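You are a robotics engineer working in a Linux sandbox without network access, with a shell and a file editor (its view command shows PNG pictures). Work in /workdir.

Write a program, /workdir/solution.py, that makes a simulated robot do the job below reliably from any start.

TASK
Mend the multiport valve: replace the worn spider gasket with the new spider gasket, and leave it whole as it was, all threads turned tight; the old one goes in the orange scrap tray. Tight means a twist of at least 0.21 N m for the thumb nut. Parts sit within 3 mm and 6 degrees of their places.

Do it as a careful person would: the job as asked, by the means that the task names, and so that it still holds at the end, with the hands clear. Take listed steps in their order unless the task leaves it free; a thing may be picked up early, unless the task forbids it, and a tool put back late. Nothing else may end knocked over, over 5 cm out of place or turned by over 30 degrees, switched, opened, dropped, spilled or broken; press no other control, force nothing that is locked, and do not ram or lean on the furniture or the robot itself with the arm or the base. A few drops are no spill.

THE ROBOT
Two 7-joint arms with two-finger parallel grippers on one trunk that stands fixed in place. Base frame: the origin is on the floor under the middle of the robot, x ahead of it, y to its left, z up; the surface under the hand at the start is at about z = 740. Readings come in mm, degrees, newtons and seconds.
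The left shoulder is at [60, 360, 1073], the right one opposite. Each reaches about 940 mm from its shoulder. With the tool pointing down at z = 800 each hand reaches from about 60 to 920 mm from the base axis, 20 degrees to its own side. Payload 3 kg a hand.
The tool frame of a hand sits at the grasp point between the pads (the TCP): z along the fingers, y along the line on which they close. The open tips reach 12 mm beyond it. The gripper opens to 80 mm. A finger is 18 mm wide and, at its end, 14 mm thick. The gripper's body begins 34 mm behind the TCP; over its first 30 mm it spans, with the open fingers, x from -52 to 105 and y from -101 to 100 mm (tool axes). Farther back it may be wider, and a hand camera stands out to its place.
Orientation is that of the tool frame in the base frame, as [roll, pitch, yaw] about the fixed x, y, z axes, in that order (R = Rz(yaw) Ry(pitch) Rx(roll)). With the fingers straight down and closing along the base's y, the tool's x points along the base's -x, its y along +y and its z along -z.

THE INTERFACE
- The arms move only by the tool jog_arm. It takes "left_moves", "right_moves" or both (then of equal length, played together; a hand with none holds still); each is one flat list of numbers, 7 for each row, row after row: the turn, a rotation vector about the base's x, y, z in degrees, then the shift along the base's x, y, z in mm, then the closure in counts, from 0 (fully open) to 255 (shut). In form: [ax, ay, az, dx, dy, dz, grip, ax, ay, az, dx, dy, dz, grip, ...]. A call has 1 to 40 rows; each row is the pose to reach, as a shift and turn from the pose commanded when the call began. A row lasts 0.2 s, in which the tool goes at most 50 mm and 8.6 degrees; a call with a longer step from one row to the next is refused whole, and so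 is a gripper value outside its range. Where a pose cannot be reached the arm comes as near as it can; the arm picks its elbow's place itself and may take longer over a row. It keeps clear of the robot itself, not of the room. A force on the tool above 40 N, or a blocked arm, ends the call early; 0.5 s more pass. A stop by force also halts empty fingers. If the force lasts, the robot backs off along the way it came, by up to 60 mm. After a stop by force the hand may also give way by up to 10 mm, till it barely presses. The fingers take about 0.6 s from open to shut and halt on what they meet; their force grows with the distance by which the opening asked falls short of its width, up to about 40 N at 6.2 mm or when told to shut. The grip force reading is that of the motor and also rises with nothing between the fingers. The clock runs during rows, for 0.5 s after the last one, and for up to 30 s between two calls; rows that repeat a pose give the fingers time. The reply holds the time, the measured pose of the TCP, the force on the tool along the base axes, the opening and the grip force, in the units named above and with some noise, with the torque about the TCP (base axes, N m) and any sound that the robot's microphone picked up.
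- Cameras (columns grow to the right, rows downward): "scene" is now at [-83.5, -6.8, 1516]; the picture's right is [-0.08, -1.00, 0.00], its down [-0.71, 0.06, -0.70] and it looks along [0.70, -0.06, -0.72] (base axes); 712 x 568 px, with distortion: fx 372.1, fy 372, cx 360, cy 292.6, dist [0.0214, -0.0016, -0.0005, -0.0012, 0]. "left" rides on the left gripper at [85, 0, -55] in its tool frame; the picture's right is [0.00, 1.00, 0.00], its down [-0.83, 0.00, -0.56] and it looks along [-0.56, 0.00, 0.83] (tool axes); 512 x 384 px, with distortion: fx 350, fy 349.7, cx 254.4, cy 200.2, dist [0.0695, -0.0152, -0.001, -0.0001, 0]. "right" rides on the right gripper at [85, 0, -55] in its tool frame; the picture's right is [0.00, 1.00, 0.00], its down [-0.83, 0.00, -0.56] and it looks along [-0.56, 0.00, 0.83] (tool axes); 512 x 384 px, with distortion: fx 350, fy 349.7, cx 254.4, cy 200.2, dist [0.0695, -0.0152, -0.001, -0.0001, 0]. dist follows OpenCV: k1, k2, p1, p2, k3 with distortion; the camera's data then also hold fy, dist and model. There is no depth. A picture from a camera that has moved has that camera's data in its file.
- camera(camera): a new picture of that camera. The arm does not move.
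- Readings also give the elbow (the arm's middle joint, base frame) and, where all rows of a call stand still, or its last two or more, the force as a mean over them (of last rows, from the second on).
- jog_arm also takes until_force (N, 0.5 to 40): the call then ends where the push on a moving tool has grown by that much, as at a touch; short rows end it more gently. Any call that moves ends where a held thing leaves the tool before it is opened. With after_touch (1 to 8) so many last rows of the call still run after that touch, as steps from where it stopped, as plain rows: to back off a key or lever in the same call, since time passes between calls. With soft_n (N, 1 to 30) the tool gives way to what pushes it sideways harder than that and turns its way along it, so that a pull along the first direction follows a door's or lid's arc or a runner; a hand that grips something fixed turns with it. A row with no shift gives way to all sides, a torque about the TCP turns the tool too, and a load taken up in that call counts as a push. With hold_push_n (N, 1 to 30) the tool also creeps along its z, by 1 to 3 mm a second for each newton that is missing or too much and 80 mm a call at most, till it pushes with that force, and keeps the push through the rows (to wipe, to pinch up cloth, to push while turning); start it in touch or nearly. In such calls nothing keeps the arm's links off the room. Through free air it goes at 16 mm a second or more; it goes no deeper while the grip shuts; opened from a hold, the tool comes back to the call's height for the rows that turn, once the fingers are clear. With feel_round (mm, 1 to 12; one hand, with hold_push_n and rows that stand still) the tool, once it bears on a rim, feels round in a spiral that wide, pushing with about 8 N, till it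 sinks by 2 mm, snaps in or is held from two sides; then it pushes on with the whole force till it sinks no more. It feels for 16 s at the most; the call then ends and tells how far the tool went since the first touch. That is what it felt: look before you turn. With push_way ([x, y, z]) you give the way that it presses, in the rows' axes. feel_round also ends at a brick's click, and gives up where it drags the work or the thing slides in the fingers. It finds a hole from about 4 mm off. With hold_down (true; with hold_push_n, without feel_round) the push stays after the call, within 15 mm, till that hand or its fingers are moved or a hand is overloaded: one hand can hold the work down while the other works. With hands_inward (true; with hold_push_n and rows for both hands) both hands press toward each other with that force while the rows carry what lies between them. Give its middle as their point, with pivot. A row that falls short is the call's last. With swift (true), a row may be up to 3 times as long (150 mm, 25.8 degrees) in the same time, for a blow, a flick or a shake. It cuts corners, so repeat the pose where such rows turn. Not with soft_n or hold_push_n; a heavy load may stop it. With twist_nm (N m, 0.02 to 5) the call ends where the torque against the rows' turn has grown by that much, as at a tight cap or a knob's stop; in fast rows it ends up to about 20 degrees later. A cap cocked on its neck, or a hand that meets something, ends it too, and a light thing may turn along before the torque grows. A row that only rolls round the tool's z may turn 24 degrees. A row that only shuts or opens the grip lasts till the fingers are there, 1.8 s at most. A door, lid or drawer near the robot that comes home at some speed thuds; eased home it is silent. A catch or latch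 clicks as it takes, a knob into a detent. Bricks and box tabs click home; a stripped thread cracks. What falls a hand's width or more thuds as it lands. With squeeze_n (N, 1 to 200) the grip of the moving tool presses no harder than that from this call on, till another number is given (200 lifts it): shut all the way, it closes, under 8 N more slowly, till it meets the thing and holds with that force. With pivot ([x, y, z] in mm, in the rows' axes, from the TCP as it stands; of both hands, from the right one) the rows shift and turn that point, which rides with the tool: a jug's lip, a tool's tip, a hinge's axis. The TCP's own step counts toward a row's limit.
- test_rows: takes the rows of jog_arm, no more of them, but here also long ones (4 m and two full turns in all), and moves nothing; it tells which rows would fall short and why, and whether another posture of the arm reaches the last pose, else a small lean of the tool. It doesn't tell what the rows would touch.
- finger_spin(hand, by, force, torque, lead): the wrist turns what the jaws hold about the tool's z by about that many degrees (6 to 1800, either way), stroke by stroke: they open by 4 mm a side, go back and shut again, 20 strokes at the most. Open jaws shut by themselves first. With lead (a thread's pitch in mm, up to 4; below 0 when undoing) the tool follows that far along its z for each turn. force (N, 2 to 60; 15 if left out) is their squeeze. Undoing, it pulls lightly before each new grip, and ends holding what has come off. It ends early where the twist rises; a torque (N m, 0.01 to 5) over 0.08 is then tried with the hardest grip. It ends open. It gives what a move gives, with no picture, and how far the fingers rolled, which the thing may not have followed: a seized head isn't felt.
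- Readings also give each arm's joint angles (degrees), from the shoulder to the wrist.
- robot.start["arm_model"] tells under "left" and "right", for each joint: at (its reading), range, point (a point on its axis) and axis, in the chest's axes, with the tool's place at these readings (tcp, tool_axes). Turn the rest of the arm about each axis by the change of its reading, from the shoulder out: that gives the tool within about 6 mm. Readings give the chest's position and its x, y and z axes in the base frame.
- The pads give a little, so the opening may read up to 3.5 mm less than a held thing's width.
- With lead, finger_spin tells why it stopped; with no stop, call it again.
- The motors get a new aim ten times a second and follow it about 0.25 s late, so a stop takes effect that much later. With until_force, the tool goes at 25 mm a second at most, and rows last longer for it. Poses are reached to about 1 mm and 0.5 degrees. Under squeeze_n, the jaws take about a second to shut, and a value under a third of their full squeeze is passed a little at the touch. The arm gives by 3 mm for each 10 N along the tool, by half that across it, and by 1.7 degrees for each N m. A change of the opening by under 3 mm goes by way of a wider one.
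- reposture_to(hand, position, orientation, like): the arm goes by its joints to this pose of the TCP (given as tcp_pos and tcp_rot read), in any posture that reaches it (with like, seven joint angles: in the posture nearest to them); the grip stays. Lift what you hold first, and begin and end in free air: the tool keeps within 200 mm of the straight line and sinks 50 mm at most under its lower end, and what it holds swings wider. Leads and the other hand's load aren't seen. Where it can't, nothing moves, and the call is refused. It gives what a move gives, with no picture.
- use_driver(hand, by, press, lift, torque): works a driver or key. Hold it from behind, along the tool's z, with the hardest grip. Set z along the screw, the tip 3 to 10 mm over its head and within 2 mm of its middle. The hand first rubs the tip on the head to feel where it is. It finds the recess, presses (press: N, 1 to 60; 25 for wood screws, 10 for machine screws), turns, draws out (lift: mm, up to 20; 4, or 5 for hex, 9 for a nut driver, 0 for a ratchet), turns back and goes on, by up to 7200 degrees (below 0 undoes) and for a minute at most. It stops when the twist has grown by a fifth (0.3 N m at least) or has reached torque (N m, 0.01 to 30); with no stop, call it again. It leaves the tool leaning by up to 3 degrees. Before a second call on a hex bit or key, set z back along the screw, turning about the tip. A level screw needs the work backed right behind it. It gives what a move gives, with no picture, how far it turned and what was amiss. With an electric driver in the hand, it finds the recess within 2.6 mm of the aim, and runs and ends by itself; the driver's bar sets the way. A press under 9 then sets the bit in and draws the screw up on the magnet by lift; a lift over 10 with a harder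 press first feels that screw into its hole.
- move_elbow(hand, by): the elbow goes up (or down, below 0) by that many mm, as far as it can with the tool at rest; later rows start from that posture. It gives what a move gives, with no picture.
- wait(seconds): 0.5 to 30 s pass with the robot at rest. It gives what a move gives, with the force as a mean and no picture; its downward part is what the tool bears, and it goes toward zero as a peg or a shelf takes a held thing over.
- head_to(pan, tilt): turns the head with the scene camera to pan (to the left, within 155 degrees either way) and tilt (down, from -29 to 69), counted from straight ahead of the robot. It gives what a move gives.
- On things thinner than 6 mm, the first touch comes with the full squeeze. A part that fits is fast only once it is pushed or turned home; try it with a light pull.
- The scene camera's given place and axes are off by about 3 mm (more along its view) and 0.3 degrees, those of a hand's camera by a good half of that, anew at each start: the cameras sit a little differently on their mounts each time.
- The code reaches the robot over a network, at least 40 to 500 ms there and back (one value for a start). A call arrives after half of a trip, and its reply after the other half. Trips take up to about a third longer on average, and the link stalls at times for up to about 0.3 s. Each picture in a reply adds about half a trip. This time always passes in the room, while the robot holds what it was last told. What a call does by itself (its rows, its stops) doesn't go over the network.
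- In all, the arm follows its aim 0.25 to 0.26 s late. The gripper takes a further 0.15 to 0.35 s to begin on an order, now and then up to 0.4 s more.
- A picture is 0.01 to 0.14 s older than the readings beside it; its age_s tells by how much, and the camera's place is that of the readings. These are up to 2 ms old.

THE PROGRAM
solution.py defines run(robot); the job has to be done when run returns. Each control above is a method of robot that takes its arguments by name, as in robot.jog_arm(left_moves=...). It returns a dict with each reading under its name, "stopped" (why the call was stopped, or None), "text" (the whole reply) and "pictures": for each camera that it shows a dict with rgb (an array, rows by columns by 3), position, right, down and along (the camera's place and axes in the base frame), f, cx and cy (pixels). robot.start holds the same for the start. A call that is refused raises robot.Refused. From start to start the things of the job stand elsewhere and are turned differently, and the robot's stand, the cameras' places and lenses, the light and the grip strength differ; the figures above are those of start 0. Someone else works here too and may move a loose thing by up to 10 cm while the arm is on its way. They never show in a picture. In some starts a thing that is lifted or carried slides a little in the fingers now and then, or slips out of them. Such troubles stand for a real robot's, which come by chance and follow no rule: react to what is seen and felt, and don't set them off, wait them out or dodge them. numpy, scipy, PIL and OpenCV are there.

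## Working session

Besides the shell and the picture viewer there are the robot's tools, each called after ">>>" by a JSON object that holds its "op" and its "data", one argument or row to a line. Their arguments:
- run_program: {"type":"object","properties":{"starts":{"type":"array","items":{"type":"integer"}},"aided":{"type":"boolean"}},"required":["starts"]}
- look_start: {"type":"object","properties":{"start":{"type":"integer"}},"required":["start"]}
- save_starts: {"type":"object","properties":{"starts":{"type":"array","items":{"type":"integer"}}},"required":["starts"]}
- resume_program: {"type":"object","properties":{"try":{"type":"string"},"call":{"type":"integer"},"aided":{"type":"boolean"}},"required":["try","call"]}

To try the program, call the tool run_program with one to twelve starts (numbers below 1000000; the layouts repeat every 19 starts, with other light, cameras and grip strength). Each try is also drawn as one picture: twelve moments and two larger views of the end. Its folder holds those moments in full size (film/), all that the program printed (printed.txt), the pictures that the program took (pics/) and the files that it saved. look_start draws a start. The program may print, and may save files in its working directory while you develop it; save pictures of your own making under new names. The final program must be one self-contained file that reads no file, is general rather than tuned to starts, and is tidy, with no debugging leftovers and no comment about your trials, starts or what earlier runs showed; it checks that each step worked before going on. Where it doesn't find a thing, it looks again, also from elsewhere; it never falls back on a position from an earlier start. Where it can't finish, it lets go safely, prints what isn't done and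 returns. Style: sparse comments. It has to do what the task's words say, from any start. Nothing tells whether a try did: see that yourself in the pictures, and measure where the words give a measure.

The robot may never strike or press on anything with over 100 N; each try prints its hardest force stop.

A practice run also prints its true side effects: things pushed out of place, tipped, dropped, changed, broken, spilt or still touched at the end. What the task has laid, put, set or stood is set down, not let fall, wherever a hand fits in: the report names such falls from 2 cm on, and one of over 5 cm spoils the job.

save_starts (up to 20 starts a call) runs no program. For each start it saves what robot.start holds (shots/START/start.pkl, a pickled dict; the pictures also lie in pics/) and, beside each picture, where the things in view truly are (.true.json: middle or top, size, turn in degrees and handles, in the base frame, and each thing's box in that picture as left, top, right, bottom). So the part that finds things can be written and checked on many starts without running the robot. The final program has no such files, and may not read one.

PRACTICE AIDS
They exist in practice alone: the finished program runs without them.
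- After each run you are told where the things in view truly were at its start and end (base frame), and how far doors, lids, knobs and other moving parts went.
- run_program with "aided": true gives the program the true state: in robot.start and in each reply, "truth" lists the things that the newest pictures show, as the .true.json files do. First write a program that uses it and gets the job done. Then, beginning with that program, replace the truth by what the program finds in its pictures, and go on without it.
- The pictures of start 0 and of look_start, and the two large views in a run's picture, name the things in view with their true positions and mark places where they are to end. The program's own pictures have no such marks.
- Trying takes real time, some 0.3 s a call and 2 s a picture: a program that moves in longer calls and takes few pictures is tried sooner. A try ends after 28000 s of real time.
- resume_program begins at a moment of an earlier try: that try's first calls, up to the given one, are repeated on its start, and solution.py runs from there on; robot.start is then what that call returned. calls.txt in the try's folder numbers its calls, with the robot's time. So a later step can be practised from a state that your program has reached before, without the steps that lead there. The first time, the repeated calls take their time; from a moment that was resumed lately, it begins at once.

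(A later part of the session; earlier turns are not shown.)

```bash
cd /workdir && sed -n 1,420p src/e_job.py
```

```text
# ---------------------------------------------------------------- the bench

class Bench:
    """What stands where, and how to look and move among it."""

    def __init__(self, robot):
        self.robot = robot
        self.left, self.right = Arm(robot, 'left'), Arm(robot, 'right')
        self.out = None
        self.scene_mount = np.zeros(6)
        self.valve, self.table = None, 740.0
        self.places = self.brink = self.room = None
        self.fixtures, self.things = np.array([(0, 0, 5000, self.table + 200)]), []

    def posts(self, but=None, wander=0.0):
        """All that may be in the way, the table first; what is loose is widened by wander."""
        held = (self.left.load, self.right.load, but)
        return np.vstack([self.fixtures] + [placed(t.posts, t.pose) + (0, 0, 0 if t.fitted else wander, 0)
                                            for t in self.things if t not in held])

    def bring_out(self, arm):
        if self.out not in (None, arm):
            self.withdraw(self.out)
        self.out = arm

    def withdraw(self, arm):
        self.out = arm
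        self.travel(arm, tool_at((310, 540 * arm.sign, 1020)), None if arm.load else 80)
        self.out = None

    def route(self, arm, T):
        """Waypoints up, across and down to a tool pose, over all that is in between. A load is kept low."""
        start, end = np.array([*arm.p, arm.yaw, arm.lean]), np.hstack(arm.aim(T))
        if flat(end - start) < 15 and flat((end - start)[3:]) < 12:
            return np.array([start, end])
        way = [start, end]
        if abs(end[3] - start[3]) > 40 and min(start[4], end[4]) < -15:
            inner = (start + end)[:2] / 2 - arm.shoulder[:2]
            inner = arm.shoulder[:2] + inner * min(1, 700 / flat(inner))
            way[1:1] = [np.array([*inner, 0, yaw, 0]) for yaw in (start[3], end[3])]
        way = np.vstack([np.linspace(a, b, 20, endpoint=False) for a, b in zip(way, way[1:])] + [end])
        posts, bulk, needed = self.posts(wander=100), arm.bulk, []
        for x, y, _, yaw, lean in way:
            points = apply(tool_at((x, y, 0), yaw, lean), bulk)
            needed.append((posts[:, 3] - points[:, 2:])[beside(points, posts) < 20].max())
        if arm.load:
            needed = np.ceil(maximum_filter1d(needed, 3) / 10 + 2) * 10
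            way[:, 2] = np.minimum(np.maximum.accumulate(needed.clip(start[2])),
                                   np.maximum.accumulate(needed.clip(end[2])[::-1])[::-1])
        else:
            way[:, 2] = np.linspace(*np.maximum((start[2], end[2]), max(needed) + 15), len(way))
        bends = np.r_[True, np.abs(np.diff(way, 2, axis=0)).max(1) > 1e-6, True]
        return np.vstack([start, way[bends], end])

    def travel(self, arm, T, jaws=None):
        self.bring_out(arm)
        way, rows = self.route(arm, T), []
        for i, (last, point) in enumerate(zip(way, way[1:])):
            if np.abs(point - last).max() > 1e-6:
                rows = arm.leg(rows, point[:3], *point[3:], jaws if i else None, 30 if arm.load else 45, rest=1)
        if not arm.play(arm.leg(rows, jaws=jaws)):
            raise Mishap(f'the {arm.side} hand has met something on its way')

    def scene(self, pan, tilt):
        self.robot.head_to(pan=pan, tilt=tilt)
        return View(self.robot.camera(camera='scene')['pictures']['scene'], self.scene_mount)

    def look(self, arm, target, distance=230, turn=0.0, leans=(0, 12, 24)):
        """A hand picture of a point, from the nearest clear place that the arm reaches, or None."""
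        for more in (0, 40, 80, 130):
            for lean in leans:
                T = arm.viewpoint(target, distance + more, arm.bearing(target) + turn, lean)
                if arm.spare(T) > 3 and clearance(apply(T, arm.bulk), self.posts()) > 20:
                    self.travel(arm, T, None if arm.load else 80)
                    return arm.snap()
        return None

    def is_other(self, thing, pose):
        others = [t for t in self.things if type(t) is type(thing) and t is not thing]
        return any(np.linalg.norm(t.middle(t.pose) - t.middle(pose)) < 24 for t in others)

    def spot(self, view, thing, guess):
        """The upright thing's pose in a view, as near to guess as may be, or None."""
        x, y, z = guess[:3, 3]
        for level in (z, self.table) if z > self.table + 2 else (self.table,):
            guesses = turned(pose_at((x, y, level)), range(0, thing.symmetry, 6))
            found = search(view, thing.outline, guesses, 130, count=4)
            found = [fit([view], thing.outline, pose, thing.slack) for pose, _ in found]
            found = [pose for pose, share in found if share > thing.sure and not self.is_other(thing, pose)]
            if found:
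                return min(found, key=lambda pose: apart(pose, guess))
        return None

    def glimpses(self, view, thing, level, count):
        """Where the scene camera may show the thing."""
        guesses = turned(pose_at((750, 0, level)), range(0, thing.symmetry, 9))
        found = search(view, thing.outline, guesses, 650, 2.5, count)
        return [pose for pose, _ in found if not self.is_other(thing, pose)]

    def leads(self, thing, level):
        """Places to look for a thing, the likeliest first."""
        last = thing.pose
        yield last
        yield from (pose_at(polar(170, angle)) @ last for angle in (0, 180, 60, 120, 240, 300))
        for pan, tilt in ((0, 48), (25, 48), (-25, 48)):
            if self.out:
                self.withdraw(self.out)
            yield from self.glimpses(self.scene(pan, tilt), thing, level, 3)

    def locate(self, arm, thing, leads):
        """Finds a thing that stands upright; gives the view that shows it."""
        for guess in leads:
            for _ in range(3):
                view = self.look(arm, apply(guess, (0, 0, 15)))
                pose = view and self.spot(view, thing, guess)
                if pose is None:
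                    break
                if apart(pose, guess) < 35:
                    thing.pose = pose
                    return view
                guess = pose
        raise Mishap(f'the {thing.name} is not seen where it was')

    def nearest(self, part, p):
        """The arms in the order in which they suit a place."""
        return sorted((self.left, self.right), key=lambda arm: flat(p - arm.shoulder) - 150 * (arm is part.arm))

    def find(self, part):
        """Finds a part however it lies, from a view straight down and one aslant."""
        for guess in self.leads(part, self.table):
            floor = np.append(guess[:2, 3], self.table)
            arm, posts = self.nearest(part, floor)[0], self.posts(but=part)
            view = self.look(arm, floor, 380, 180, (-30, -40))
            top = min(posts[beside(floor[None], posts)[0] < 200, 3].max(), self.table + 140)
            found = sorted(sightings(view, part, floor, top), key=lambda match: -match[1]) if view else []
            found = [pose for pose, share in found if share > 0.4 and not self.is_other(part, pose)][:6]
            for turn in (0, -70, 70, 140) if found else ():
                aslant = self.look(arm, part.middle(found[0]), 210, -arm.sign * turn)
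                fits = [fit_freely([view, aslant], part, pose) for pose in found] if aslant else []
                pose, share = max(fits, key=lambda match: match[1], default=(None, 0))
                if share > part.plain and not self.is_other(part, pose):
                    part.pose = pose
                    return
        raise Impasse(f'the {part.name} is not found')

    def tour(self, arm, pose, stops):
        """Pictures of the valve from several sides."""
        views = [self.look(arm, apply(pose, (0, 0, height)), distance, -arm.sign * turn)
                 for height, distance, turn in stops]
        return [view for view in views if view]

    def calibrate(self, arm, views, pose, slack):
        """Fits the valve and the place of the hand's camera together."""
        pose, share = fit(views, VALVE, pose, slack, mounts=[arm.mount]) if views else (pose, 0)
        if share < 0.55:
            raise Mishap('the valve is not seen clearly')
        return pose

    def touch(self, arm, p):
        """The height of the top near p, felt with the shut fingers."""
        self.travel(arm, tool_at(p + UP * 22, arm.bearing(p)), 0)
        if arm.go(p + UP * 4, step=1, until_force=4):
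            raise Mishap('the fingers feel nothing where they should')
        height = arm.p[2] - 12
        arm.go(p + UP * 25)
        return height

    def survey(self):
        """Finds the valve and what stands round it; gives the arm that is nearer and the scene."""
        for arm in (self.left, self.right):
            self.withdraw(arm)
        guesses = turned(pose_at((750, 0, self.table)), range(0, 360, 8))
        for pan, tilt in ((0, 48), (25, 48), (-25, 48), (0, 60)):
            scene = self.scene(pan, tilt)
            [(rough, score)] = search(scene, VALVE, guesses, 650, 3)
            if score > 0.4:
                break
        else:
            raise Mishap('the valve is not found')
        guesses = turned(pose_at(rough[:3, 3] + (200, 0, 0)), range(-40, 41, 4))
        [(leaflet, score)] = search(scene, LEAFLET, guesses, 300, 4)
        leaflet, _ = fit([scene], LEAFLET, leaflet, (8, 8, 0.5, 0.01, 0.01, 5), reaches=(5, 3, 2.5))
        standing = placed(LEAFLET_POSTS if score > 0.35 else [], leaflet)
        self.fixtures = np.vstack([(0, 0, 5000, self.table), standing, placed([(0, 0, 120, 165)], rough)])

        near, far = (self.left, self.right) if rough[1, 3] > 0 else (self.right, self.left)
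        views = self.tour(near, rough, [(110, 280, -40)])
        if not views:
            raise Mishap('the valve is out of reach')
        [(pose, _)] = search(views[0], VALVE, turned(rough, range(-12, 13, 3)), 50)
        pose, _ = fit(views, VALVE, pose, (5, 5, 10, 0.01, 0.01, 3))
        views += self.tour(near, pose, [(150, 150, turn) for turn in (-90, 180, 90, 0)])
        pose = self.calibrate(near, views, pose, (5, 5, 8, 0.01, 0.01, 3))
        pose[2, 3] = self.touch(near, apply(pose, polar(STUD_CIRCLE, 125 * near.sign, NUT_TOP))) - NUT_TOP
        pose = self.calibrate(near, views, pose, (5, 5, 0.1, 0.01, 0.01, 3))
        self.calibrate(far, self.tour(far, pose, [(110, 240, -35), (110, 300, 0), (110, 240, 35)]), pose, (0.01,) * 6)

        self.valve, self.table = pose, pose[2, 3]
        shift = pose[:3, 3] - rough[:3, 3]
        self.scene_mount[:3] += scene.given[:3, :3].T @ shift
        self.fixtures = np.vstack([(0, 0, 5000, self.table), placed(standing, pose_at(shift)),
                                   placed(BODY_POSTS, pose)])
        self.chart(scene)
        return near, scene

    def chart(self, scene, half=900, cell=5):
        """Notes the bare places on the table, the room round each and how far it is from the edge."""
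        centre, ticks = self.valve[:3, 3], np.arange(-half, half + 1, cell)
        warm, seen = scene.overhead('warm', centre, half, cell)
        red, _ = scene.overhead('red', centre, half, cell)
        x, y = np.meshgrid(ticks, ticks)
        ring = seen & (np.abs(np.hypot(x, y) - 150) < 8) & (x < 0)
        bare = seen & (warm > 0.5 * np.median(warm[ring])) & (red < np.median(red[ring]) + 0.15)
        _, patches = cv2.connectedComponents(bare.astype(np.uint8))
        top = np.argwhere(np.isin(patches, patches[ring & bare]))[:, ::-1].astype(np.int32)
        top = cv2.fillConvexPoly(np.zeros(bare.shape, np.uint8), cv2.convexHull(top), 1)
        room = cv2.distanceTransform(bare & cv2.erode(top, np.ones((13, 13))), cv2.DIST_L2, 5) * cell
        roomy = (room > 25) & (x % 10 == 0) & (y % 10 == 0)
        self.places = np.dstack([x, y, 0 * x])[roomy] + centre
        self.brink = cv2.distanceTransform(top, cv2.DIST_L2, 5)[roomy] * cell
        self.room = RegularGridInterpolator((ticks + centre[0], ticks + centre[1]), room.T.astype(float),
                                            bounds_error=False, fill_value=0)


# ---------------------------------------------------------------- places and grips

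class Planner(Bench):
    """Where parts can go and how the hands can take them."""
    chance = np.random.default_rng(0)

    def stance(self, part, pose, grip, margin=0.0):
        """Of a part's equal poses, the one that its arm takes best with this grip, and its merit."""
        others = self.posts(but=part)
        around = others[others[:, 3] > pose[2, 3] + 2]
        options = []
        for P in turned(pose, range(0, 360, part.symmetry)):
            T = P @ grip
            least, unhandy = part.arm.ease(T)
            if least > margin:
                least = min(least, clearance(apply(T, fingers(part.jaws)), around) - 3,
                            clearance(apply(T, HAND), np.vstack([others, placed(part.posts, P)])) - 3)
            least -= margin
            options.append((least if least <= 0 else 100 + min(least, 10) - unhandy, P))
        return max(options, key=lambda option: option[0])

    def best_grip(self, part):
        """The best usual grip on a part where it stands that also serves at its goal: merit, pose, grip."""
        options = []
        for place, yaw in part.grips:
            for lean in part.leans:
                grip = tool_at(place, yaw, lean)
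                merit, pose = self.stance(part, part.pose, grip)
                if part.goal is not None:
                    merit = min(merit, self.stance(part, part.goal, grip)[0])
                options.append((merit - abs(lean) if merit > 0 else merit, pose, grip))
        return max(options, key=lambda option: option[0])

    def choose_grip(self, part):
        merit, part.pose, part.grip = self.best_grip(part)
        if merit <= 0:
            raise Mishap(f'the hand cannot get at the {part.name}')

    def handy_places(self, part):
        """The places that the part's arm reaches; first those near its seat and far from the edge."""
        reach = np.linalg.norm((self.places - part.arm.shoulder)[:, :2], axis=1)
        cost = np.linalg.norm(self.places - part.seat[:3, 3], axis=1)
        cost += 3 * (reach - 730).clip(0) + 4 * (150 - self.brink).clip(0)
        return self.places[[i for i in np.argsort(cost) if reach[i] < 785]]

    def berth(self, part, grip, taken, margin):
        """The handiest place where the part and the hand have room, as a pose and a footprint."""
        places, footprint = self.handy_places(part), part.posts + [(0, 0, 22, 0)]
        for turn in turned(pose_at(0, yaw_of(self.valve)), part.parked):
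            free = places
            for x, y, r, _ in placed(footprint, turn):
                points = free + (x, y, 0)
                free = free[np.minimum(self.room(points[:, :2]), beside(points, taken).min(1)) > r + margin]
            for place in free[:300]:
                merit, pose = self.stance(part, pose_at(place) @ turn, grip, margin=10)
                if merit > 0:
                    return pose, placed(footprint, pose)
        return None, None

    def vacancy(self, part):
        """A bare place on the table for the part that leaves room for those still to come off."""
        coming = [t for t in self.things if t.fitted and t is not part and not isinstance(t, Gasket)]
        queue = sorted([part] + coming, key=lambda other: -other.size)
        for wanted in (queue, [other for other in queue if other.size >= part.size], [part]):
            for margins in ((35, 22, 10), (22, 10), (10,)):
                taken, plan = self.posts(but=part)[1:], {}
                for other in wanted:
                    grip = part.grip if other is part else tool_at(*other.grips[0])
                    berths = (self.berth(other, grip, taken, margin) for margin in margins)
                    plan[other], footprint = next((b for b in berths if b[0] is not None), (None, None))
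                    if footprint is None:
                        break
                    taken = np.vstack([taken, footprint])
                else:
                    return plan[part]
        raise Mishap(f'there is no room for the {part.name}')

    def first_reached(self, arm, options):
        """The best of (merit, tool pose, ...) that the arm gets to, or None."""
        for option in sorted(options, key=lambda option: -option[0])[:20]:
            self.bring_out(arm)
            if arm.reaches(self.route(arm, option[1])[1:]):
                return option
        return None

    def pickups(self, arm, part):
        """Ways to take a part however it lies: merit, tool pose and grip."""
        posts, own, tips = self.posts(but=part), placed(part.posts, part.pose), fingers(part.jaws + 8)
        for grip in part.holds():
            exact = part.pose @ grip
            p, yaw, lean = arm.aim(exact)
            if abs(exact[2, 1]) > 0.5 or not -56 < lean < 30 or clearance(apply(exact, HAND), own) < 1:
                continue
            tip = lean_of(grip) if abs(grip[2, 1]) < 0.5 else 180
            worth = -100 * (not -61 < tip < 46) - abs(tip) / 3 - abs(lean) / 4 - 40 * abs(exact[2, 1])
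            for turn in (0, -20, 20, -40, 40):
                for lift in np.arange(0, part.hull[:, 2].max() / 4, 1.5)[:7]:
                    T = tool_at(p + UP * lift, yaw + turn, lean)
                    spare, unhandy = arm.ease(T)
                    free = min(clearance(apply(T, tips), posts), clearance(apply(T, HAND), posts) - 3, spare - 4)
                    if free > 0.3:
                        merit = worth - abs(turn) - lift + min(free, 8) - unhandy + self.chance.normal(0, 3)
                        yield merit, T, grip @ pose_at(exact[2, :3] * lift)
                        break

    def layings(self, arm, part, place):
        """Ways to put the load on a place, upright if the hand can, else with its top toward its arm."""
        posts, tips = self.posts()[1:], fingers(part.jaws + 8)
        for lean in {0, *np.clip(lean_of(part.grip), -45, (10, 20, 28, 34))}:
            for yaw in range(0, 360, 15):
                T = tool_at(0, yaw, lean)
                hull = apply(T @ inv(part.grip), part.hull)
                T[:3, 3] = place - (*hull[:, :2].mean(0), hull[:, 2].min())
                pose, hull = T @ inv(part.grip), hull + T[:3, 3]
                hand = np.vstack([apply(T, HAND) - UP * 3, apply(T, tips) + UP * 3])
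                spare, unhandy = arm.ease(T)
                if (spare < 5 or hand[:, 2].min() < self.table or self.room(hull[:, :2]).min() <= 0
                        or clearance(np.vstack([hand, hull]), posts) < 8):
                    continue
                if tilt_of(pose) < 45:
                    amiss = 2 * tilt_of(pose) + abs(wrap(yaw_of(pose) - yaw_of(self.valve), part.symmetry)) / 8
                else:
                    amiss = 150 + abs(tilt_of(pose) - 82) + 40 * pose[:3, 2] @ polar(1, arm.bearing(place))
                yield self.chance.normal(0, 2) - amiss - unhandy, T

    def setdowns(self, arm, part):
        """Ways to put the load on a roomy place: merit and tool pose."""
        places, options = self.places[::7], []
        free = np.minimum(self.room(places[:, :2]) + 20, beside(places, self.posts()[1:]).min(1)).clip(0, 140)
        reach = np.max([np.linalg.norm((places - a.shoulder)[:, :2], axis=1) for a in (arm, part.arm)], 0)
        worth = free / 3 - np.linalg.norm(places - arm.p, axis=1) / 20
        worth -= (reach - 730).clip(0) / 2 + (150 - self.brink[::7]).clip(0) / 3
        for i in np.argsort(-worth)[:80]:
            options += [(worth[i] + merit, T) for merit, T in self.layings(arm, part, places[i])]
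            if len(options) > 400:
                break
        return options


# ---------------------------------------------------------------- handling

class Hands(Planner):
    """Taking, setting down, fitting and turning."""
    TWIST = 0.36

    def descend(self, arm, part, T, short):
        """Lowers the open fingers round a part; they may stop short by so much."""
        arm.settle(raised(T, part.top + 22 - T[2, 3]))
        arm.go(T[:3, 3], step=4, until_force=5)
        if arm.p[2] > T[2, 3] + short:
            raise Mishap(f'the fingers have landed on something at the {part.name}')

    def reach_for(self, part):
        """Brings the open fingers round a part, after a last look from close by if it stands loose."""
        arm = part.arm
        view = None if part.fitted else self.locate(arm, part, [part.pose])
        self.choose_grip(part)
        T = part.pose @ part.grip
        self.travel(arm, raised(T, part.top + 22 - T[2, 3]), part.jaws)
        if view:
            close = arm.snap()
            pose, share = fit([close], part.outline, part.pose, part.slack)
            if share < 0.5 or apart(pose, part.pose) > 6:
                raise Mishap(f'the {part.name} is no longer where it was')
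            part.pose, _ = fit([view, close], part.outline, pose, part.slack, reaches=(2.5, 2.5))
        self.descend(arm, part, part.pose @ part.grip, 2.5)

    def check_hold(self, arm, part, play=2.5):
        if abs(arm.opening - part.width) > play:
            raise Mishap(f'the fingers have missed the {part.name}')

    def lift(self, arm, part, height):
        start = arm.p
        arm.load, part.fitted, part.astray = part, False, 1
        top = start + UP * height
        if not arm.rises(top, step=5, until_force=15) and not arm.rises(top, step=3, soft_n=2):
            arm.go(start, step=2, until_force=5)
            self.release(arm)
            raise Mishap(f'the {part.name} is stuck')

    def take(self, part):
        arm = part.arm
        arm.set_jaws(0)
        self.check_hold(arm, part)
        if isinstance(part, Nut) and part.fitted:
            self.unscrew(arm, part)
        self.lift(arm, part, part.entry + 8 if part.fitted else 20)

    def release(self, arm):
        part = arm.unload()
        arm.set_jaws(arm.opening + part.jaws - part.width)

    def back_off(self, arm, part):
        arm.go(np.append(arm.p[:2], max(arm.p[2], part.top) + 22), step=10)
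```

```bash
cd /workdir && sed -n 421,900p src/e_job.py
```

```text
    def regard(self, arm):
        """Sees how the load sits in the fingers now."""
        part, view = arm.load, arm.snap()
        model, best, most = part.outline_held(), None, 0.25
        for x, z, tip in ((0, 0, 0), (5, 0, 0), (-5, 0, 0), (0, 6, 0), (0, -6, 0), (0, 14, 0), (0, 0, 7), (0, 0, -7)):
            start = view.tool @ nudge([x, 0, z, 0, tip, 0]) @ inv(part.grip)
            pose, share = fit([view], model, start, part.slide, view.tool, reaches=(20, 12, 7, 4, 2.5, 2.5))
            if share > most + 0.2:
                best, most = pose, share
        if best is not None:
            part.grip = inv(best) @ view.tool

    def hover(self, arm, goal, above, aside=0):
        """Holds the load level and true over goal; gives the tool pose that has it there."""
        part = arm.load
        _, goal = self.stance(part, goal, part.grip)
        self.travel(arm, pose_at((0, aside * arm.sign, above + 20)) @ goal @ part.grip)
        self.regard(arm)
        T = goal @ part.grip
        if aside:
            self.travel(arm, raised(T, above + 20))
        if arm.go(*arm.aim(raised(T, above)), step=5, rest=1, until_force=6):
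            arm.settle(raised(T, above))
        return T

    def set_down(self, arm, goal):
        part = arm.load
        T = self.hover(arm, goal, 30)
        rows = arm.leg(arm.leg([], T[:3, 3] + UP * 10, step=5), T[:3, 3] - UP * 10, step=2)
        if arm.play(rows, until_force=3.5) or arm.p[2] > T[2, 3] + 6:
            raise Mishap(f'the {part.name} has not come down where it should')
        self.release(arm)
        part.pose = levelled(part.pose, goal[2, 3])
        self.back_off(arm, part)

    def sink(self, arm, part, T):
        """Lowers the load toward tool pose T, feeling for the way in; tells whether it got there."""
        for _ in range(3):
            arm.go(np.append(arm.p[:2], T[2, 3] - 5), step=2, until_force=5)
            gap = arm.p[2] - T[2, 3]
            if gap < part.leeway[1]:
                break
            arm.go(rest=2, hold_push_n=9, feel_round=4, push_way=[0, 0, -1])
            if arm.p[2] - T[2, 3] > gap - 1.5:
                break
        return -3 < arm.p[2] - T[2, 3] < part.leeway[1]

    def seat(self, arm, part):
        for _ in range(3):
            T = self.hover(arm, part.seat, part.entry + 4, part.aside)
            if self.sink(arm, part, T):
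                break
            arm.go(np.append(arm.p[:2], T[2, 3] + part.entry + 8), step=5)
        else:
            raise Mishap(f'the {part.name} does not go home')
        self.release(arm)
        part.pose, part.fitted = part.seat, True

    def inspect(self, arm, part):
        """Looks whether a part that has been let go sits in its place."""
        view, model, home = arm.snap(), part.outline_at(part.seat), raised(part.seat, -part.run)
        part.pose, share = fit([view], model, home, (3,) * 6, pose_at(part.middle(home)))
        if share < part.plain or not part.lies_at(part.seat):
            part.pose = home
            self.find(part)
        if not part.lies_at(part.seat):
            raise Mishap(f'the {part.name} does not sit right')
        part.pose = part.seat

    def swing(self, arm, p, lean):
        """The yaws between which the hand can turn a nut."""
        if abs(lean) < 15:
            return arm.yaw_range(p)
        back, posts = arm.bearing(p) - 180 * arm.sign, self.posts()
        poses = {yaw: tool_at(p, yaw, lean) for yaw in back + arm.sign * np.arange(-33, 46, 2)}
        yaws = [yaw for yaw, T in poses.items() if clearance(apply(T, HAND), posts) > 3 and arm.spare(T) > 6]
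        if len(yaws) < 10:
            raise Mishap('the hand has no room to turn')
        return min(yaws), max(yaws)

    def regrip(self, arm, nut, p, yaw, lean, then=None):
        """Lets go of a nut, takes it again at yaw and undoes it up to the yaw then."""
        pace, options = (23, {}) if abs(lean) < 15 else (16, {'swift': True})
        rows = arm.leg(arm.leg([], lean=lean), jaws=nut.jaws)
        rows = arm.leg(arm.leg(rows, p, yaw, turn=pace), jaws=0)
        if then is not None:
            rows = arm.leg(rows, p + UP * (then - yaw) / 360 * nut.pitch, then, turn=pace)
        if not arm.play(rows, **options):
            raise Mishap(f'the hand has met something at the {nut.name}')
        self.check_hold(arm, nut)

    def unscrew(self, arm, nut):
        p, handy, lean = arm.aim(nut.pose @ nut.grip)
        low, high = self.swing(arm, p, lean)
        limit = min(nut.turned, 0) - nut.thread
        while nut.turned > limit:
            if nut.turned <= 0:
                self.regrip(arm, nut, p, handy, lean)
                if arm.rises(p + UP * 7, step=2, until_force=10):
                    nut.turned = 0
                    return
                arm.go(p)
            self.regrip(arm, nut, p, low, lean, then=high)
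            nut.turned -= high - low
        raise Mishap(f'the {nut.name} does not come free')

    def stands_twist(self, arm, nut, p, yaw, lean):
        """Turns a nut on in small steps; tells whether it bears the full twist at rest."""
        self.regrip(arm, nut, p, yaw, lean)
        for _ in range(13):
            arm.go(yaw=arm.yaw - 3, rest=3)
            nut.turned += 3
            if arm.reading('moment')[2] > self.TWIST:
                return True
        return False

    def screw(self, arm, nut):
        self.choose_grip(nut)
        p, _, lean = arm.aim(nut.pose @ nut.grip)
        if abs(lean - arm.lean) > 15:
            self.back_off(arm, nut)
            self.reach_for(nut)
        arm.go(p, lean=lean)
        low, high = self.swing(arm, p, lean)
        nut.turned = 0
        while nut.turned < 1.6 * nut.thread:
            self.regrip(arm, nut, p, high, lean)
            pace = 8 if abs(lean) > 15 else 23 if nut.turned < nut.thread - 700 else 12
            free = arm.go(p - UP * (high - low) / 360 * nut.pitch, low, turn=pace, twist_nm=self.TWIST)
            nut.turned += high - arm.yaw
            if not free and self.stands_twist(arm, nut, p, (low + high) / 2 + 20, lean):
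                arm.set_jaws(nut.jaws)
                if nut.turned < 0.8 * nut.thread:
                    raise Mishap(f'the {nut.name} jams on its way down')
                return
        raise Mishap(f'the {nut.name} does not get tight')

    def lay(self, arm):
        """Sets the load down on a free place, or where it is if there is none."""
        part = arm.load
        option = self.first_reached(arm, self.setdowns(arm, part))
        if option:
            self.travel(arm, raised(option[1], 25))
        arm.go(np.append(arm.p[:2], option[1][2, 3] - 15 if option else self.table + 10), step=2, until_force=3.5)
        self.release(arm)
        self.back_off(arm, part)

    def free_hand(self):
        arm = self.out
        if arm and arm.load:
            self.lay(arm)
        elif arm:
            arm.set_jaws(arm.opening + 14)
            arm.go(arm.p + UP * 30, step=10)

    def look_round(self, part):
        """Sees where the loose things near a part are now."""
        for other in self.things:
            if other is not part and not other.fitted and apart(other.pose, part.pose) < 250:
                view = self.look(self.out, apply(other.pose, (0, 0, 15)))
                pose = view and self.spot(view, other, other.pose)
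                if pose is not None:
                    other.pose = pose

    def rescue(self, part):
        """Finds a part that has gone astray and brings it to where it can be taken the usual way."""
        for _ in range(5):
            self.find(part)
            self.look_round(part)
            part.fitted = part.lies_at(part.seat)
            height = part.pose[2, 3] - self.table
            standing = levelled(part.pose, self.table + (height if 2.5 < height < 25 else 0))
            if part.fitted or part.lies_at(standing) and part.astray < 3:
                part.pose = part.seat if part.fitted else standing
                if self.best_grip(part)[0] > 0:
                    return
            for arm in self.nearest(part, part.pose[:3, 3]):
                option = self.first_reached(arm, self.pickups(arm, part))
                if option:
                    break
            else:
                raise Mishap(f'the hands cannot get at the {part.name}')
            _, T, part.grip = option
            self.travel(arm, raised(T, part.top + 22 - T[2, 3]), part.jaws + 8)
            self.descend(arm, part, T, 6)
            arm.set_jaws(0)
            self.check_hold(arm, part, 0.35 * part.width)
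            self.lift(arm, part, part.entry + 8)
            self.lay(arm)
        raise Mishap(f'the {part.name} cannot be stood up')


# ---------------------------------------------------------------- the job

class Job(Hands):
    def __init__(self, robot):
        super().__init__(robot)
        self.handle, self.cover, self.rotor = Handle('handle'), Cover('cover'), Rotor('rotor')
        self.nuts = [Nut(f'thumb nut {i + 1}') for i in range(len(NUT_ANGLES))]
        self.worn, self.new, self.tray = Gasket('worn gasket'), Gasket('new gasket'), Tray('scrap tray')
        above = [self.handle, *self.nuts, self.cover, self.rotor]
        self.steps = [(self.take_off, part) for part in above] + [(self.scrap, self.worn)]
        self.steps += [(self.put_on, part) for part in [self.new] + above[::-1]]

    def prepare(self):
        self.things = []
        near, scene = self.survey()
        offsets = dict(zip(self.nuts, [polar(STUD_CIRCLE, a) for a in NUT_ANGLES]))
        for part in (self.handle, *self.nuts, self.cover, self.rotor, self.worn):
            part.pose = part.seat = self.valve @ pose_at(offsets.get(part, 0) + UP * part.level)
            part.arm, part.fitted = near, True
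            self.things.append(part)
        for nut, angle in zip(self.nuts[1:], NUT_ANGLES[1:]):
            arm = self.left if angle > 0 else self.right
            if arm.spare(nut.seat @ tool_at(*nut.grips[0])) > 20:
                nut.arm = arm
        self.handle.pose = self.handle.seat @ nudge([0, 0, 0.3, 0, -3, 0])
        self.tray.pose = self.glimpses(scene, self.tray, self.table, 1)[0]
        self.things.append(self.tray)
        self.new.pose = self.glimpses(scene, self.new, self.table + 20, 1)[0]
        for part, place in ((self.worn, self.tray.pose), (self.new, self.new.pose)):
            part.arm = self.left if place[1, 3] > self.valve[1, 3] else self.right
        self.locate(self.new.arm, self.new, self.leads(self.new, self.table + 20))
        self.new.seat = self.worn.seat
        self.fixtures = np.vstack([self.fixtures, placed(BOARD_POSTS, self.new.pose)])
        self.things.append(self.new)

    def take_off(self, part):
        self.reach_for(part)
        berth = self.vacancy(part)
        self.take(part)
        try:
            self.set_down(part.arm, berth)
        except Mishap:
            if part.arm.load:
                self.fixtures = np.vstack([self.fixtures, placed([(0, 0, 20, 20)], berth)])
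            raise

    def is_scrapped(self, part):
        self.locate(part.arm, self.tray, self.leads(self.tray, self.table))
        self.locate(part.arm, part, [part.pose])
        inside = (inv(self.tray.pose) @ part.pose)[:3, 3]
        return np.abs(inside[:2]).max() < 25 and inside[2] < self.tray.floor + 6

    def scrap(self, part):
        self.locate(part.arm, self.tray, self.leads(self.tray, self.table))
        part.goal = pose_at(apply(self.tray.pose, UP * self.tray.floor), yaw_of(self.valve))
        self.reach_for(part)
        self.take(part)
        self.set_down(part.arm, part.goal)
        if not self.is_scrapped(part):
            raise Mishap(f'the {part.name} is not in the tray')

    def put_on(self, part):
        part.goal = part.seat
        self.reach_for(part)
        self.take(part)
        self.seat(part.arm, part)
        if isinstance(part, Nut):
            self.screw(part.arm, part)
        self.back_off(part.arm, part)
        self.inspect(part.arm, part)

    def attempt(self, step, part):
        if part.astray:
            self.rescue(part)
        part.astray += 1
        step(part)
        part.astray = 0

    def persist(self, tries, action, *arguments):
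        for i in range(tries):
            try:
                if i:
                    self.free_hand()
                return action(*arguments)
            except (Mishap, self.robot.Refused) as trouble:
                print(f'Trouble: {trouble}.')
        raise Impasse('the trouble keeps coming back')

    def clear_away(self):
        if self.out:
            self.free_hand()
            self.withdraw(self.out)

    def work(self):
        self.persist(3, self.prepare)
        while self.steps:
            self.persist(8, self.attempt, *self.steps[0])
            del self.steps[0]


def run(robot):
    job = Job(robot)
    try:
        job.work()
    except Impasse as impasse:
        undone = [f"{step.__name__.replace('_', ' ')} the {part.name}" for step, part in job.steps]
        print(f"Stopped: {impasse}. Not done: {', '.join(undone)}.")
    try:
        job.persist(4, job.clear_away)
    except Impasse:
        print('Not done: the hands are not clear.')
```

```bash
cd /workdir && cat src/b_vis.py
```

```text
# ---------------------------------------------------------------- outlines

class Wall:
    """An upright wall from z0 to z1 (None: that edge is left out); the cue is higher inside it."""

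    def __init__(self, points, normals, z0, z1, cue):
        self.points, self.normals = (np.c_[np.asarray(v, float), np.zeros(len(v))] for v in (points, normals))
        self.along, self.z0, self.z1, self.cue = np.cross(UP, self.normals), z0, z1, cue

    def outline(self, eye):
        """Points on its silhouette, with the way along it and the way out."""
        faces = ((eye[:2] - self.points[:, :2]) * self.normals[:, :2]).sum(1) > 0
        rows = []
        for z, outward in ((self.z0, -1), (self.z1, 1)):
            if z is not None:
                shown = faces != ((eye[2] - z) * outward > 0)
                rows.append(np.hstack([self.points + UP * z, self.along, self.normals + UP * outward / 20])[shown])
        return np.vstack(rows)


class Rod:
    """The two flanks of an upright cylinder."""

    def __init__(self, r, z0, z1, cue):
        self.r, self.z, self.cue = r, np.linspace(z0, z1, 10), cue

    def outline(self, eye):
        toward = np.degrees(np.arctan2(eye[1], eye[0]))
        aside = np.degrees(np.arccos(min(1.0, self.r / max(flat(eye), 1e-6))))
        N = np.repeat([polar(1, toward + s * aside) for s in (-1, 1)], len(self.z), 0)
        return np.hstack([N * self.r + np.outer(np.tile(self.z, 2), UP), np.tile(UP, (len(N), 1)), N])


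class Under:
    """A shape that is partly hidden by a disc of radius r at height z."""

    def __init__(self, shape, r, z):
        self.shape, self.r, self.z, self.cue = shape, r, z, shape.cue

    def outline(self, eye):
        rows = self.shape.outline(eye)
        P = rows[:, :3]
        through = P + (eye - P) * (self.z - P[:, 2:]) / np.maximum(eye[2] - P[:, 2:], 1e-3)
        return rows[np.linalg.norm(through[:, :2], axis=1) > self.r]


class Line:
    """A straight edge of a sheet."""

    def __init__(self, a, b, normal, cue):
        along = np.subtract(b, a) / np.linalg.norm(np.subtract(b, a))
        self.rows, self.cue = np.array([[*p, *along, *normal] for p in np.linspace(a, b, 40)]), cue

    def outline(self, eye):
        return self.rows


def arc(r, z0, z1, cue, centre=(0, 0, 0), span=(0, 360), inward=False, gap=3.0):
    count = max(2, int(np.radians(span[1] - span[0]) * r / gap))
    a = np.radians(span[0] + (np.arange(count) + 0.5) / count * (span[1] - span[0]))
    N = np.c_[np.cos(a), np.sin(a)]
    return Wall(N * r + centre[:2], -N if inward else N, z0, z1, cue)


def sides(corners, z0, z1, cue, turn=0.0, gap=3.0):
    """Straight walls through the corners, with the inside on their left."""
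    corners = np.asarray(corners, float) @ pose_at(0, turn)[:2, :2].T
    points, normals = [], []
    for a, b in zip(corners, corners[1:]):
        length = flat(b - a)
        count = max(1, int(length / gap))
        points += [a + (b - a) * (i + 0.5) / count for i in range(count)]
        normals += [np.array([b[1] - a[1], a[0] - b[0]]) / length] * count
    return Wall(points, normals, z0, z1, cue)


def bar(x0, x1, half, z0, z1, cue, turn=0.0, gap=3.0):
    return [sides([(x0, -half), (x1, -half)], z0, z1, cue, turn, gap),
            sides([(x1, half), (x0, half)], z0, z1, cue, turn, gap)]


def trace(model, pose, eye, project):
    """For each cue: the points of a model's outline, where they are projected to and the way out there."""
    eye = apply(inv(pose), eye)
    for cue in sorted({shape.cue for shape in model}):
        P, along, out = np.hsplit(np.vstack([shape.outline(eye) for shape in model if shape.cue == cue]), 3)
        uv, along, out = np.vsplit(project(apply(pose, np.vstack([P, P + along / 5, P + out / 5]))), 3)
        n = (along - uv)[:, ::-1] * (1, -1)
        n *= (np.sign(((out - uv) * n).sum(1)) / (np.linalg.norm(n, axis=1) + 1e-9))[:, None]
        yield cue, P, uv, n


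# ---------------------------------------------------------------- pictures

def camera_pose(picture):
    T = pose_at(picture['position'])
    u, _, vt = np.linalg.svd(np.array([picture[k] for k in ('right', 'down', 'along')], float).T)
    T[:3, :3] = u @ vt
    return T


class View:
    """A picture. mount is the correction to its camera's place, shared by that camera's pictures."""

    def __init__(self, picture, mount, tool=None, opening=80.0):
        self.rgb = cv2.GaussianBlur(np.asarray(picture['rgb'], np.float32), (0, 0), 0.7)
        self.given = camera_pose(picture)
        self.focal = np.array([picture['f'], picture.get('fy', picture['f'])], float)
        self.centre = np.array([picture['cx'], picture['cy']], float)
        self.dist = np.asarray(picture.get('dist', np.zeros(5)), float)
        self.mount, self.tool, self.cues = mount, tool, {}
        self.clear = np.zeros(self.rgb.shape[:2], np.uint8)
        self.clear[3:-3, 3:-3] = 1
        if tool is not None:
            for s in (-1, 1):
                finger = [(x, s * (opening / 2 + y), z) for x in (-10, 10)
                          for y, z in ((-1.5, 13), (15, 13), (15, -4), (-1.5, -30), (34, -30))]
                hull = cv2.convexHull(self.project(apply(tool, finger)).round().astype(np.int32))
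                cv2.fillConvexPoly(self.clear, hull, 0)

    @property
    def camera(self):
        return self.given @ nudge(self.mount)

    def project(self, P, camera=None):
        q = apply(inv(self.camera if camera is None else camera), P)
        x, y = np.clip(q[..., :2] / np.maximum(q[..., 2:], 1.0), -1.6, 1.6).T
        k1, k2, p1, p2, k3 = self.dist
        r2 = x * x + y * y
        k = 1 + r2 * (k1 + r2 * (k2 + r2 * k3))
        return np.stack([x * k + 2 * p1 * x * y + p2 * (r2 + 2 * x * x),
                         y * k + 2 * p2 * x * y + p1 * (r2 + 2 * y * y)]).T * self.focal + self.centre

    def cue(self, name):
        if name not in self.cues:
            r, g, b = np.moveaxis(self.rgb, 2, 0)
            total = r + g + b + 30
            self.cues[name] = {
                'red': lambda: (r - g) / total * 1.5,
                'blue': lambda: (b - np.maximum(r, g)) / total * 1.5,
                'azure': lambda: cv2.morphologyEx(self.cue('blue').clip(0.09), cv2.MORPH_OPEN, np.ones((5, 5))),
                'cool': lambda: (b - r) / total * 1.5,
                'warm': lambda: (r - b) / total * 1.5,
                'pale': lambda: np.sqrt(b / 255),
                'light': lambda: np.log(total) / 2,
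                'dim': lambda: -np.log(r + 10) / 2,
            }[name]()
        return self.cues[name]

    def sample(self, image, uv):
        return map_coordinates(image, [uv[..., 1], uv[..., 0]], order=1, mode='nearest')

    def sees(self, uv):
        return map_coordinates(self.clear, [uv[..., 1], uv[..., 0]], order=0, mode='constant') > 0

    def overhead(self, name, centre, half, cell):
        """The cue on the level plane through centre, and where it is seen; x runs along the rows."""
        ticks = np.arange(-int(half / cell), int(half / cell) + 1) * cell
        x, y = np.meshgrid(ticks, ticks)
        uv = self.project(np.c_[x.ravel(), y.ravel(), np.zeros(x.size)] + centre).reshape(x.shape + (2,))
        return self.sample(self.cue(name), uv).astype(np.float32), self.sees(uv)


def edges(view, model, pose, reach):
    """Model points, their normals in the picture and the edges found within reach pixels."""
    steps = np.arange(-reach - 1, reach + 1.01, 0.5)
    near = np.arange(-2.5, 2.51, 0.5)
    found = []
    for cue, P, uv, n in trace(model, pose, view.camera[:3, 3], view.project):
        seen = view.sees(uv + 3 * n) & view.sees(uv - 3 * n)
        P, uv, n, each = P[seen], uv[seen], n[seen], np.arange(seen.sum())
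        line = uv[:, None] + steps[:, None] * n[:, None]
        profile = view.sample(view.cue(cue), line)
        drop = (profile[:, :-4] - profile[:, 4:]) * view.sees(line[:, 2:-2])
        i = np.argmax(drop * (1 - 0.5 * (steps[2:-2] / reach) ** 2), 1)
        strength = ((drop[each, i] - 0.025) / 0.04).clip(0, 1)
        # The cue picks the edge; the plain colour step places it without bias.
        line = line[each, i + 2][:, None] + near[:, None] * n[:, None]
        colour = np.dstack([view.sample(view.rgb[..., k], line) for k in range(3)])
        level = (colour * (colour[:, :1] - colour[:, -1:])).sum(2)
        drop = level[:, :-2] - level[:, 2:]
        i = drop[:, 1:-1].argmax(1) + 1
        a, b, c = (drop[each, i + k] for k in (-1, 0, 1))
        rest = 0.25 * ((a - c) / np.minimum(a - 2 * b + c, -1e-6)).clip(-1, 1)
        found.append(np.c_[P, n, line[each, i + 1] + rest[:, None] * n, strength])
    return np.vstack(found)


def misses(view, pose, found):
    return ((view.project(apply(pose, found[:, :3])) - found[:, 5:7]) * found[:, 3:5]).sum(1)


def agreement(view, model, pose):
    """The share of a model's outline that a view bears out; little of it may be out of sight."""
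    found = edges(view, model, pose, 2.5)
    whole = sum(len(P) for _, P, _, _ in trace(model, pose, view.camera[:3, 3], view.project))
    return np.sum((np.abs(misses(view, pose, found)) < 1.3) & (found[:, 7] > 0.5)) / max(len(found), 0.8 * whole)


def fit(views, model, pose, slack, frame=None, mounts=(), reaches=(10, 6, 4, 2.5, 2.5)):
    """The pose that lays the model on the edges in the views, and the share of it that agrees.

    slack is the expected error along and about the axes of frame; mounts are refined as well.
    """
    frame = pose if frame is None else frame
    spread = np.concatenate([slack] + [[1.8, 1.8, 1.8, 0.18, 0.18, 0.18]] * len(mounts))
    x = np.concatenate([np.zeros(6)] + list(mounts))

    def moved(v):
        for i, mount in enumerate(mounts):
            mount[:] = v[6 * i + 6:6 * i + 12]
        return frame @ nudge(v[:6]) @ inv(frame) @ pose

    def errors(v):
        T = moved(v)
        return np.concatenate([misses(view, T, e) for view, e in zip(views, found)])

    for reach in reaches:
        found = [edges(view, model, moved(x), reach) for view in views]
        strength = np.concatenate([e[:, 7] for e in found])
        if len(strength) < 12:
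            return moved(x), 0.0
        r = errors(x)
        J = np.array([errors(x + 1e-3 * d) - r for d in np.eye(len(x))]).T / 1e-3
        step = np.zeros(len(x))
        for scale in np.geomspace(reach / 2, max(0.6, reach / 5), 8):
            w = strength / (1 + ((r + J @ step) / scale) ** 2) ** 2
            step = -np.linalg.solve(J.T @ (J * w[:, None]) + np.diag(spread ** -2.0), J.T @ (w * r) + x / spread ** 2)
        x = x + step
    return moved(x), float(np.mean((np.abs(errors(x)) < 1.3) & (strength > 0.5)))


def search(view, model, guesses, radius, cell=1.5, count=1):
    """Shifts the guesses, which lie at one place, on the level by up to radius; gives the best matches."""
    eye = view.camera[:3, 3]
    points = np.vstack([P for _, P, _, _ in trace(model, guesses[0], eye, view.project)])
    level = apply(guesses[0], points)[:, 2].mean()
    centre = np.array([*guesses[0][:2, 3], level])

    def on_level(P):
        return (eye + (P - eye) * ((level - eye[2]) / np.minimum(P[:, 2:] - eye[2], -1)) - centre)[:, :2] / cell

    size = int((np.linalg.norm(points[:, :2], axis=1).max() + 30) / cell)
    slopes = {}
    for cue in {shape.cue for shape in model}:
        image, seen = view.overhead(cue, centre, (int(radius / cell) + size + 0.5) * cell, cell)
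        image = cv2.GaussianBlur(image, (0, 0), 1.0)
        g = np.dstack([cv2.Sobel(image, cv2.CV_32F, 1, 0), cv2.Sobel(image, cv2.CV_32F, 0, 1)]) / 8
        g *= (cv2.erode(seen.astype(np.uint8), np.ones((3, 3))) / (np.linalg.norm(g, axis=2) + 0.03))[..., None]
        slopes[cue] = g.astype(np.float32)
    best, which = -1.0, 0
    for k, guess in enumerate(guesses):
        score, total = 0, 0
        for cue, _, at, n in trace(model, guess, eye, on_level):
            stamp = np.zeros((2 * size + 1, 2 * size + 1, 2), np.float32)
            np.add.at(stamp, tuple((at.round().astype(int) + size).clip(0, 2 * size).T[::-1]), -n)
            score, total = score + cv2.matchTemplate(slopes[cue], stamp, cv2.TM_CCORR), total + len(n)
        best, which = np.maximum(best, score / total), np.where(score / total > best, k, which)
    matches = []
    for _ in range(count):
        j, i = np.unravel_index(best.argmax(), best.shape)
        shift = (np.array([i, j]) - best.shape[0] // 2) * cell
        matches.append((pose_at([*shift, 0]) @ guesses[which[j, i]], float(best[j, i])))
        cv2.circle(best, (int(i), int(j)), int(20 / cell), -1, -1)
    return matches
```

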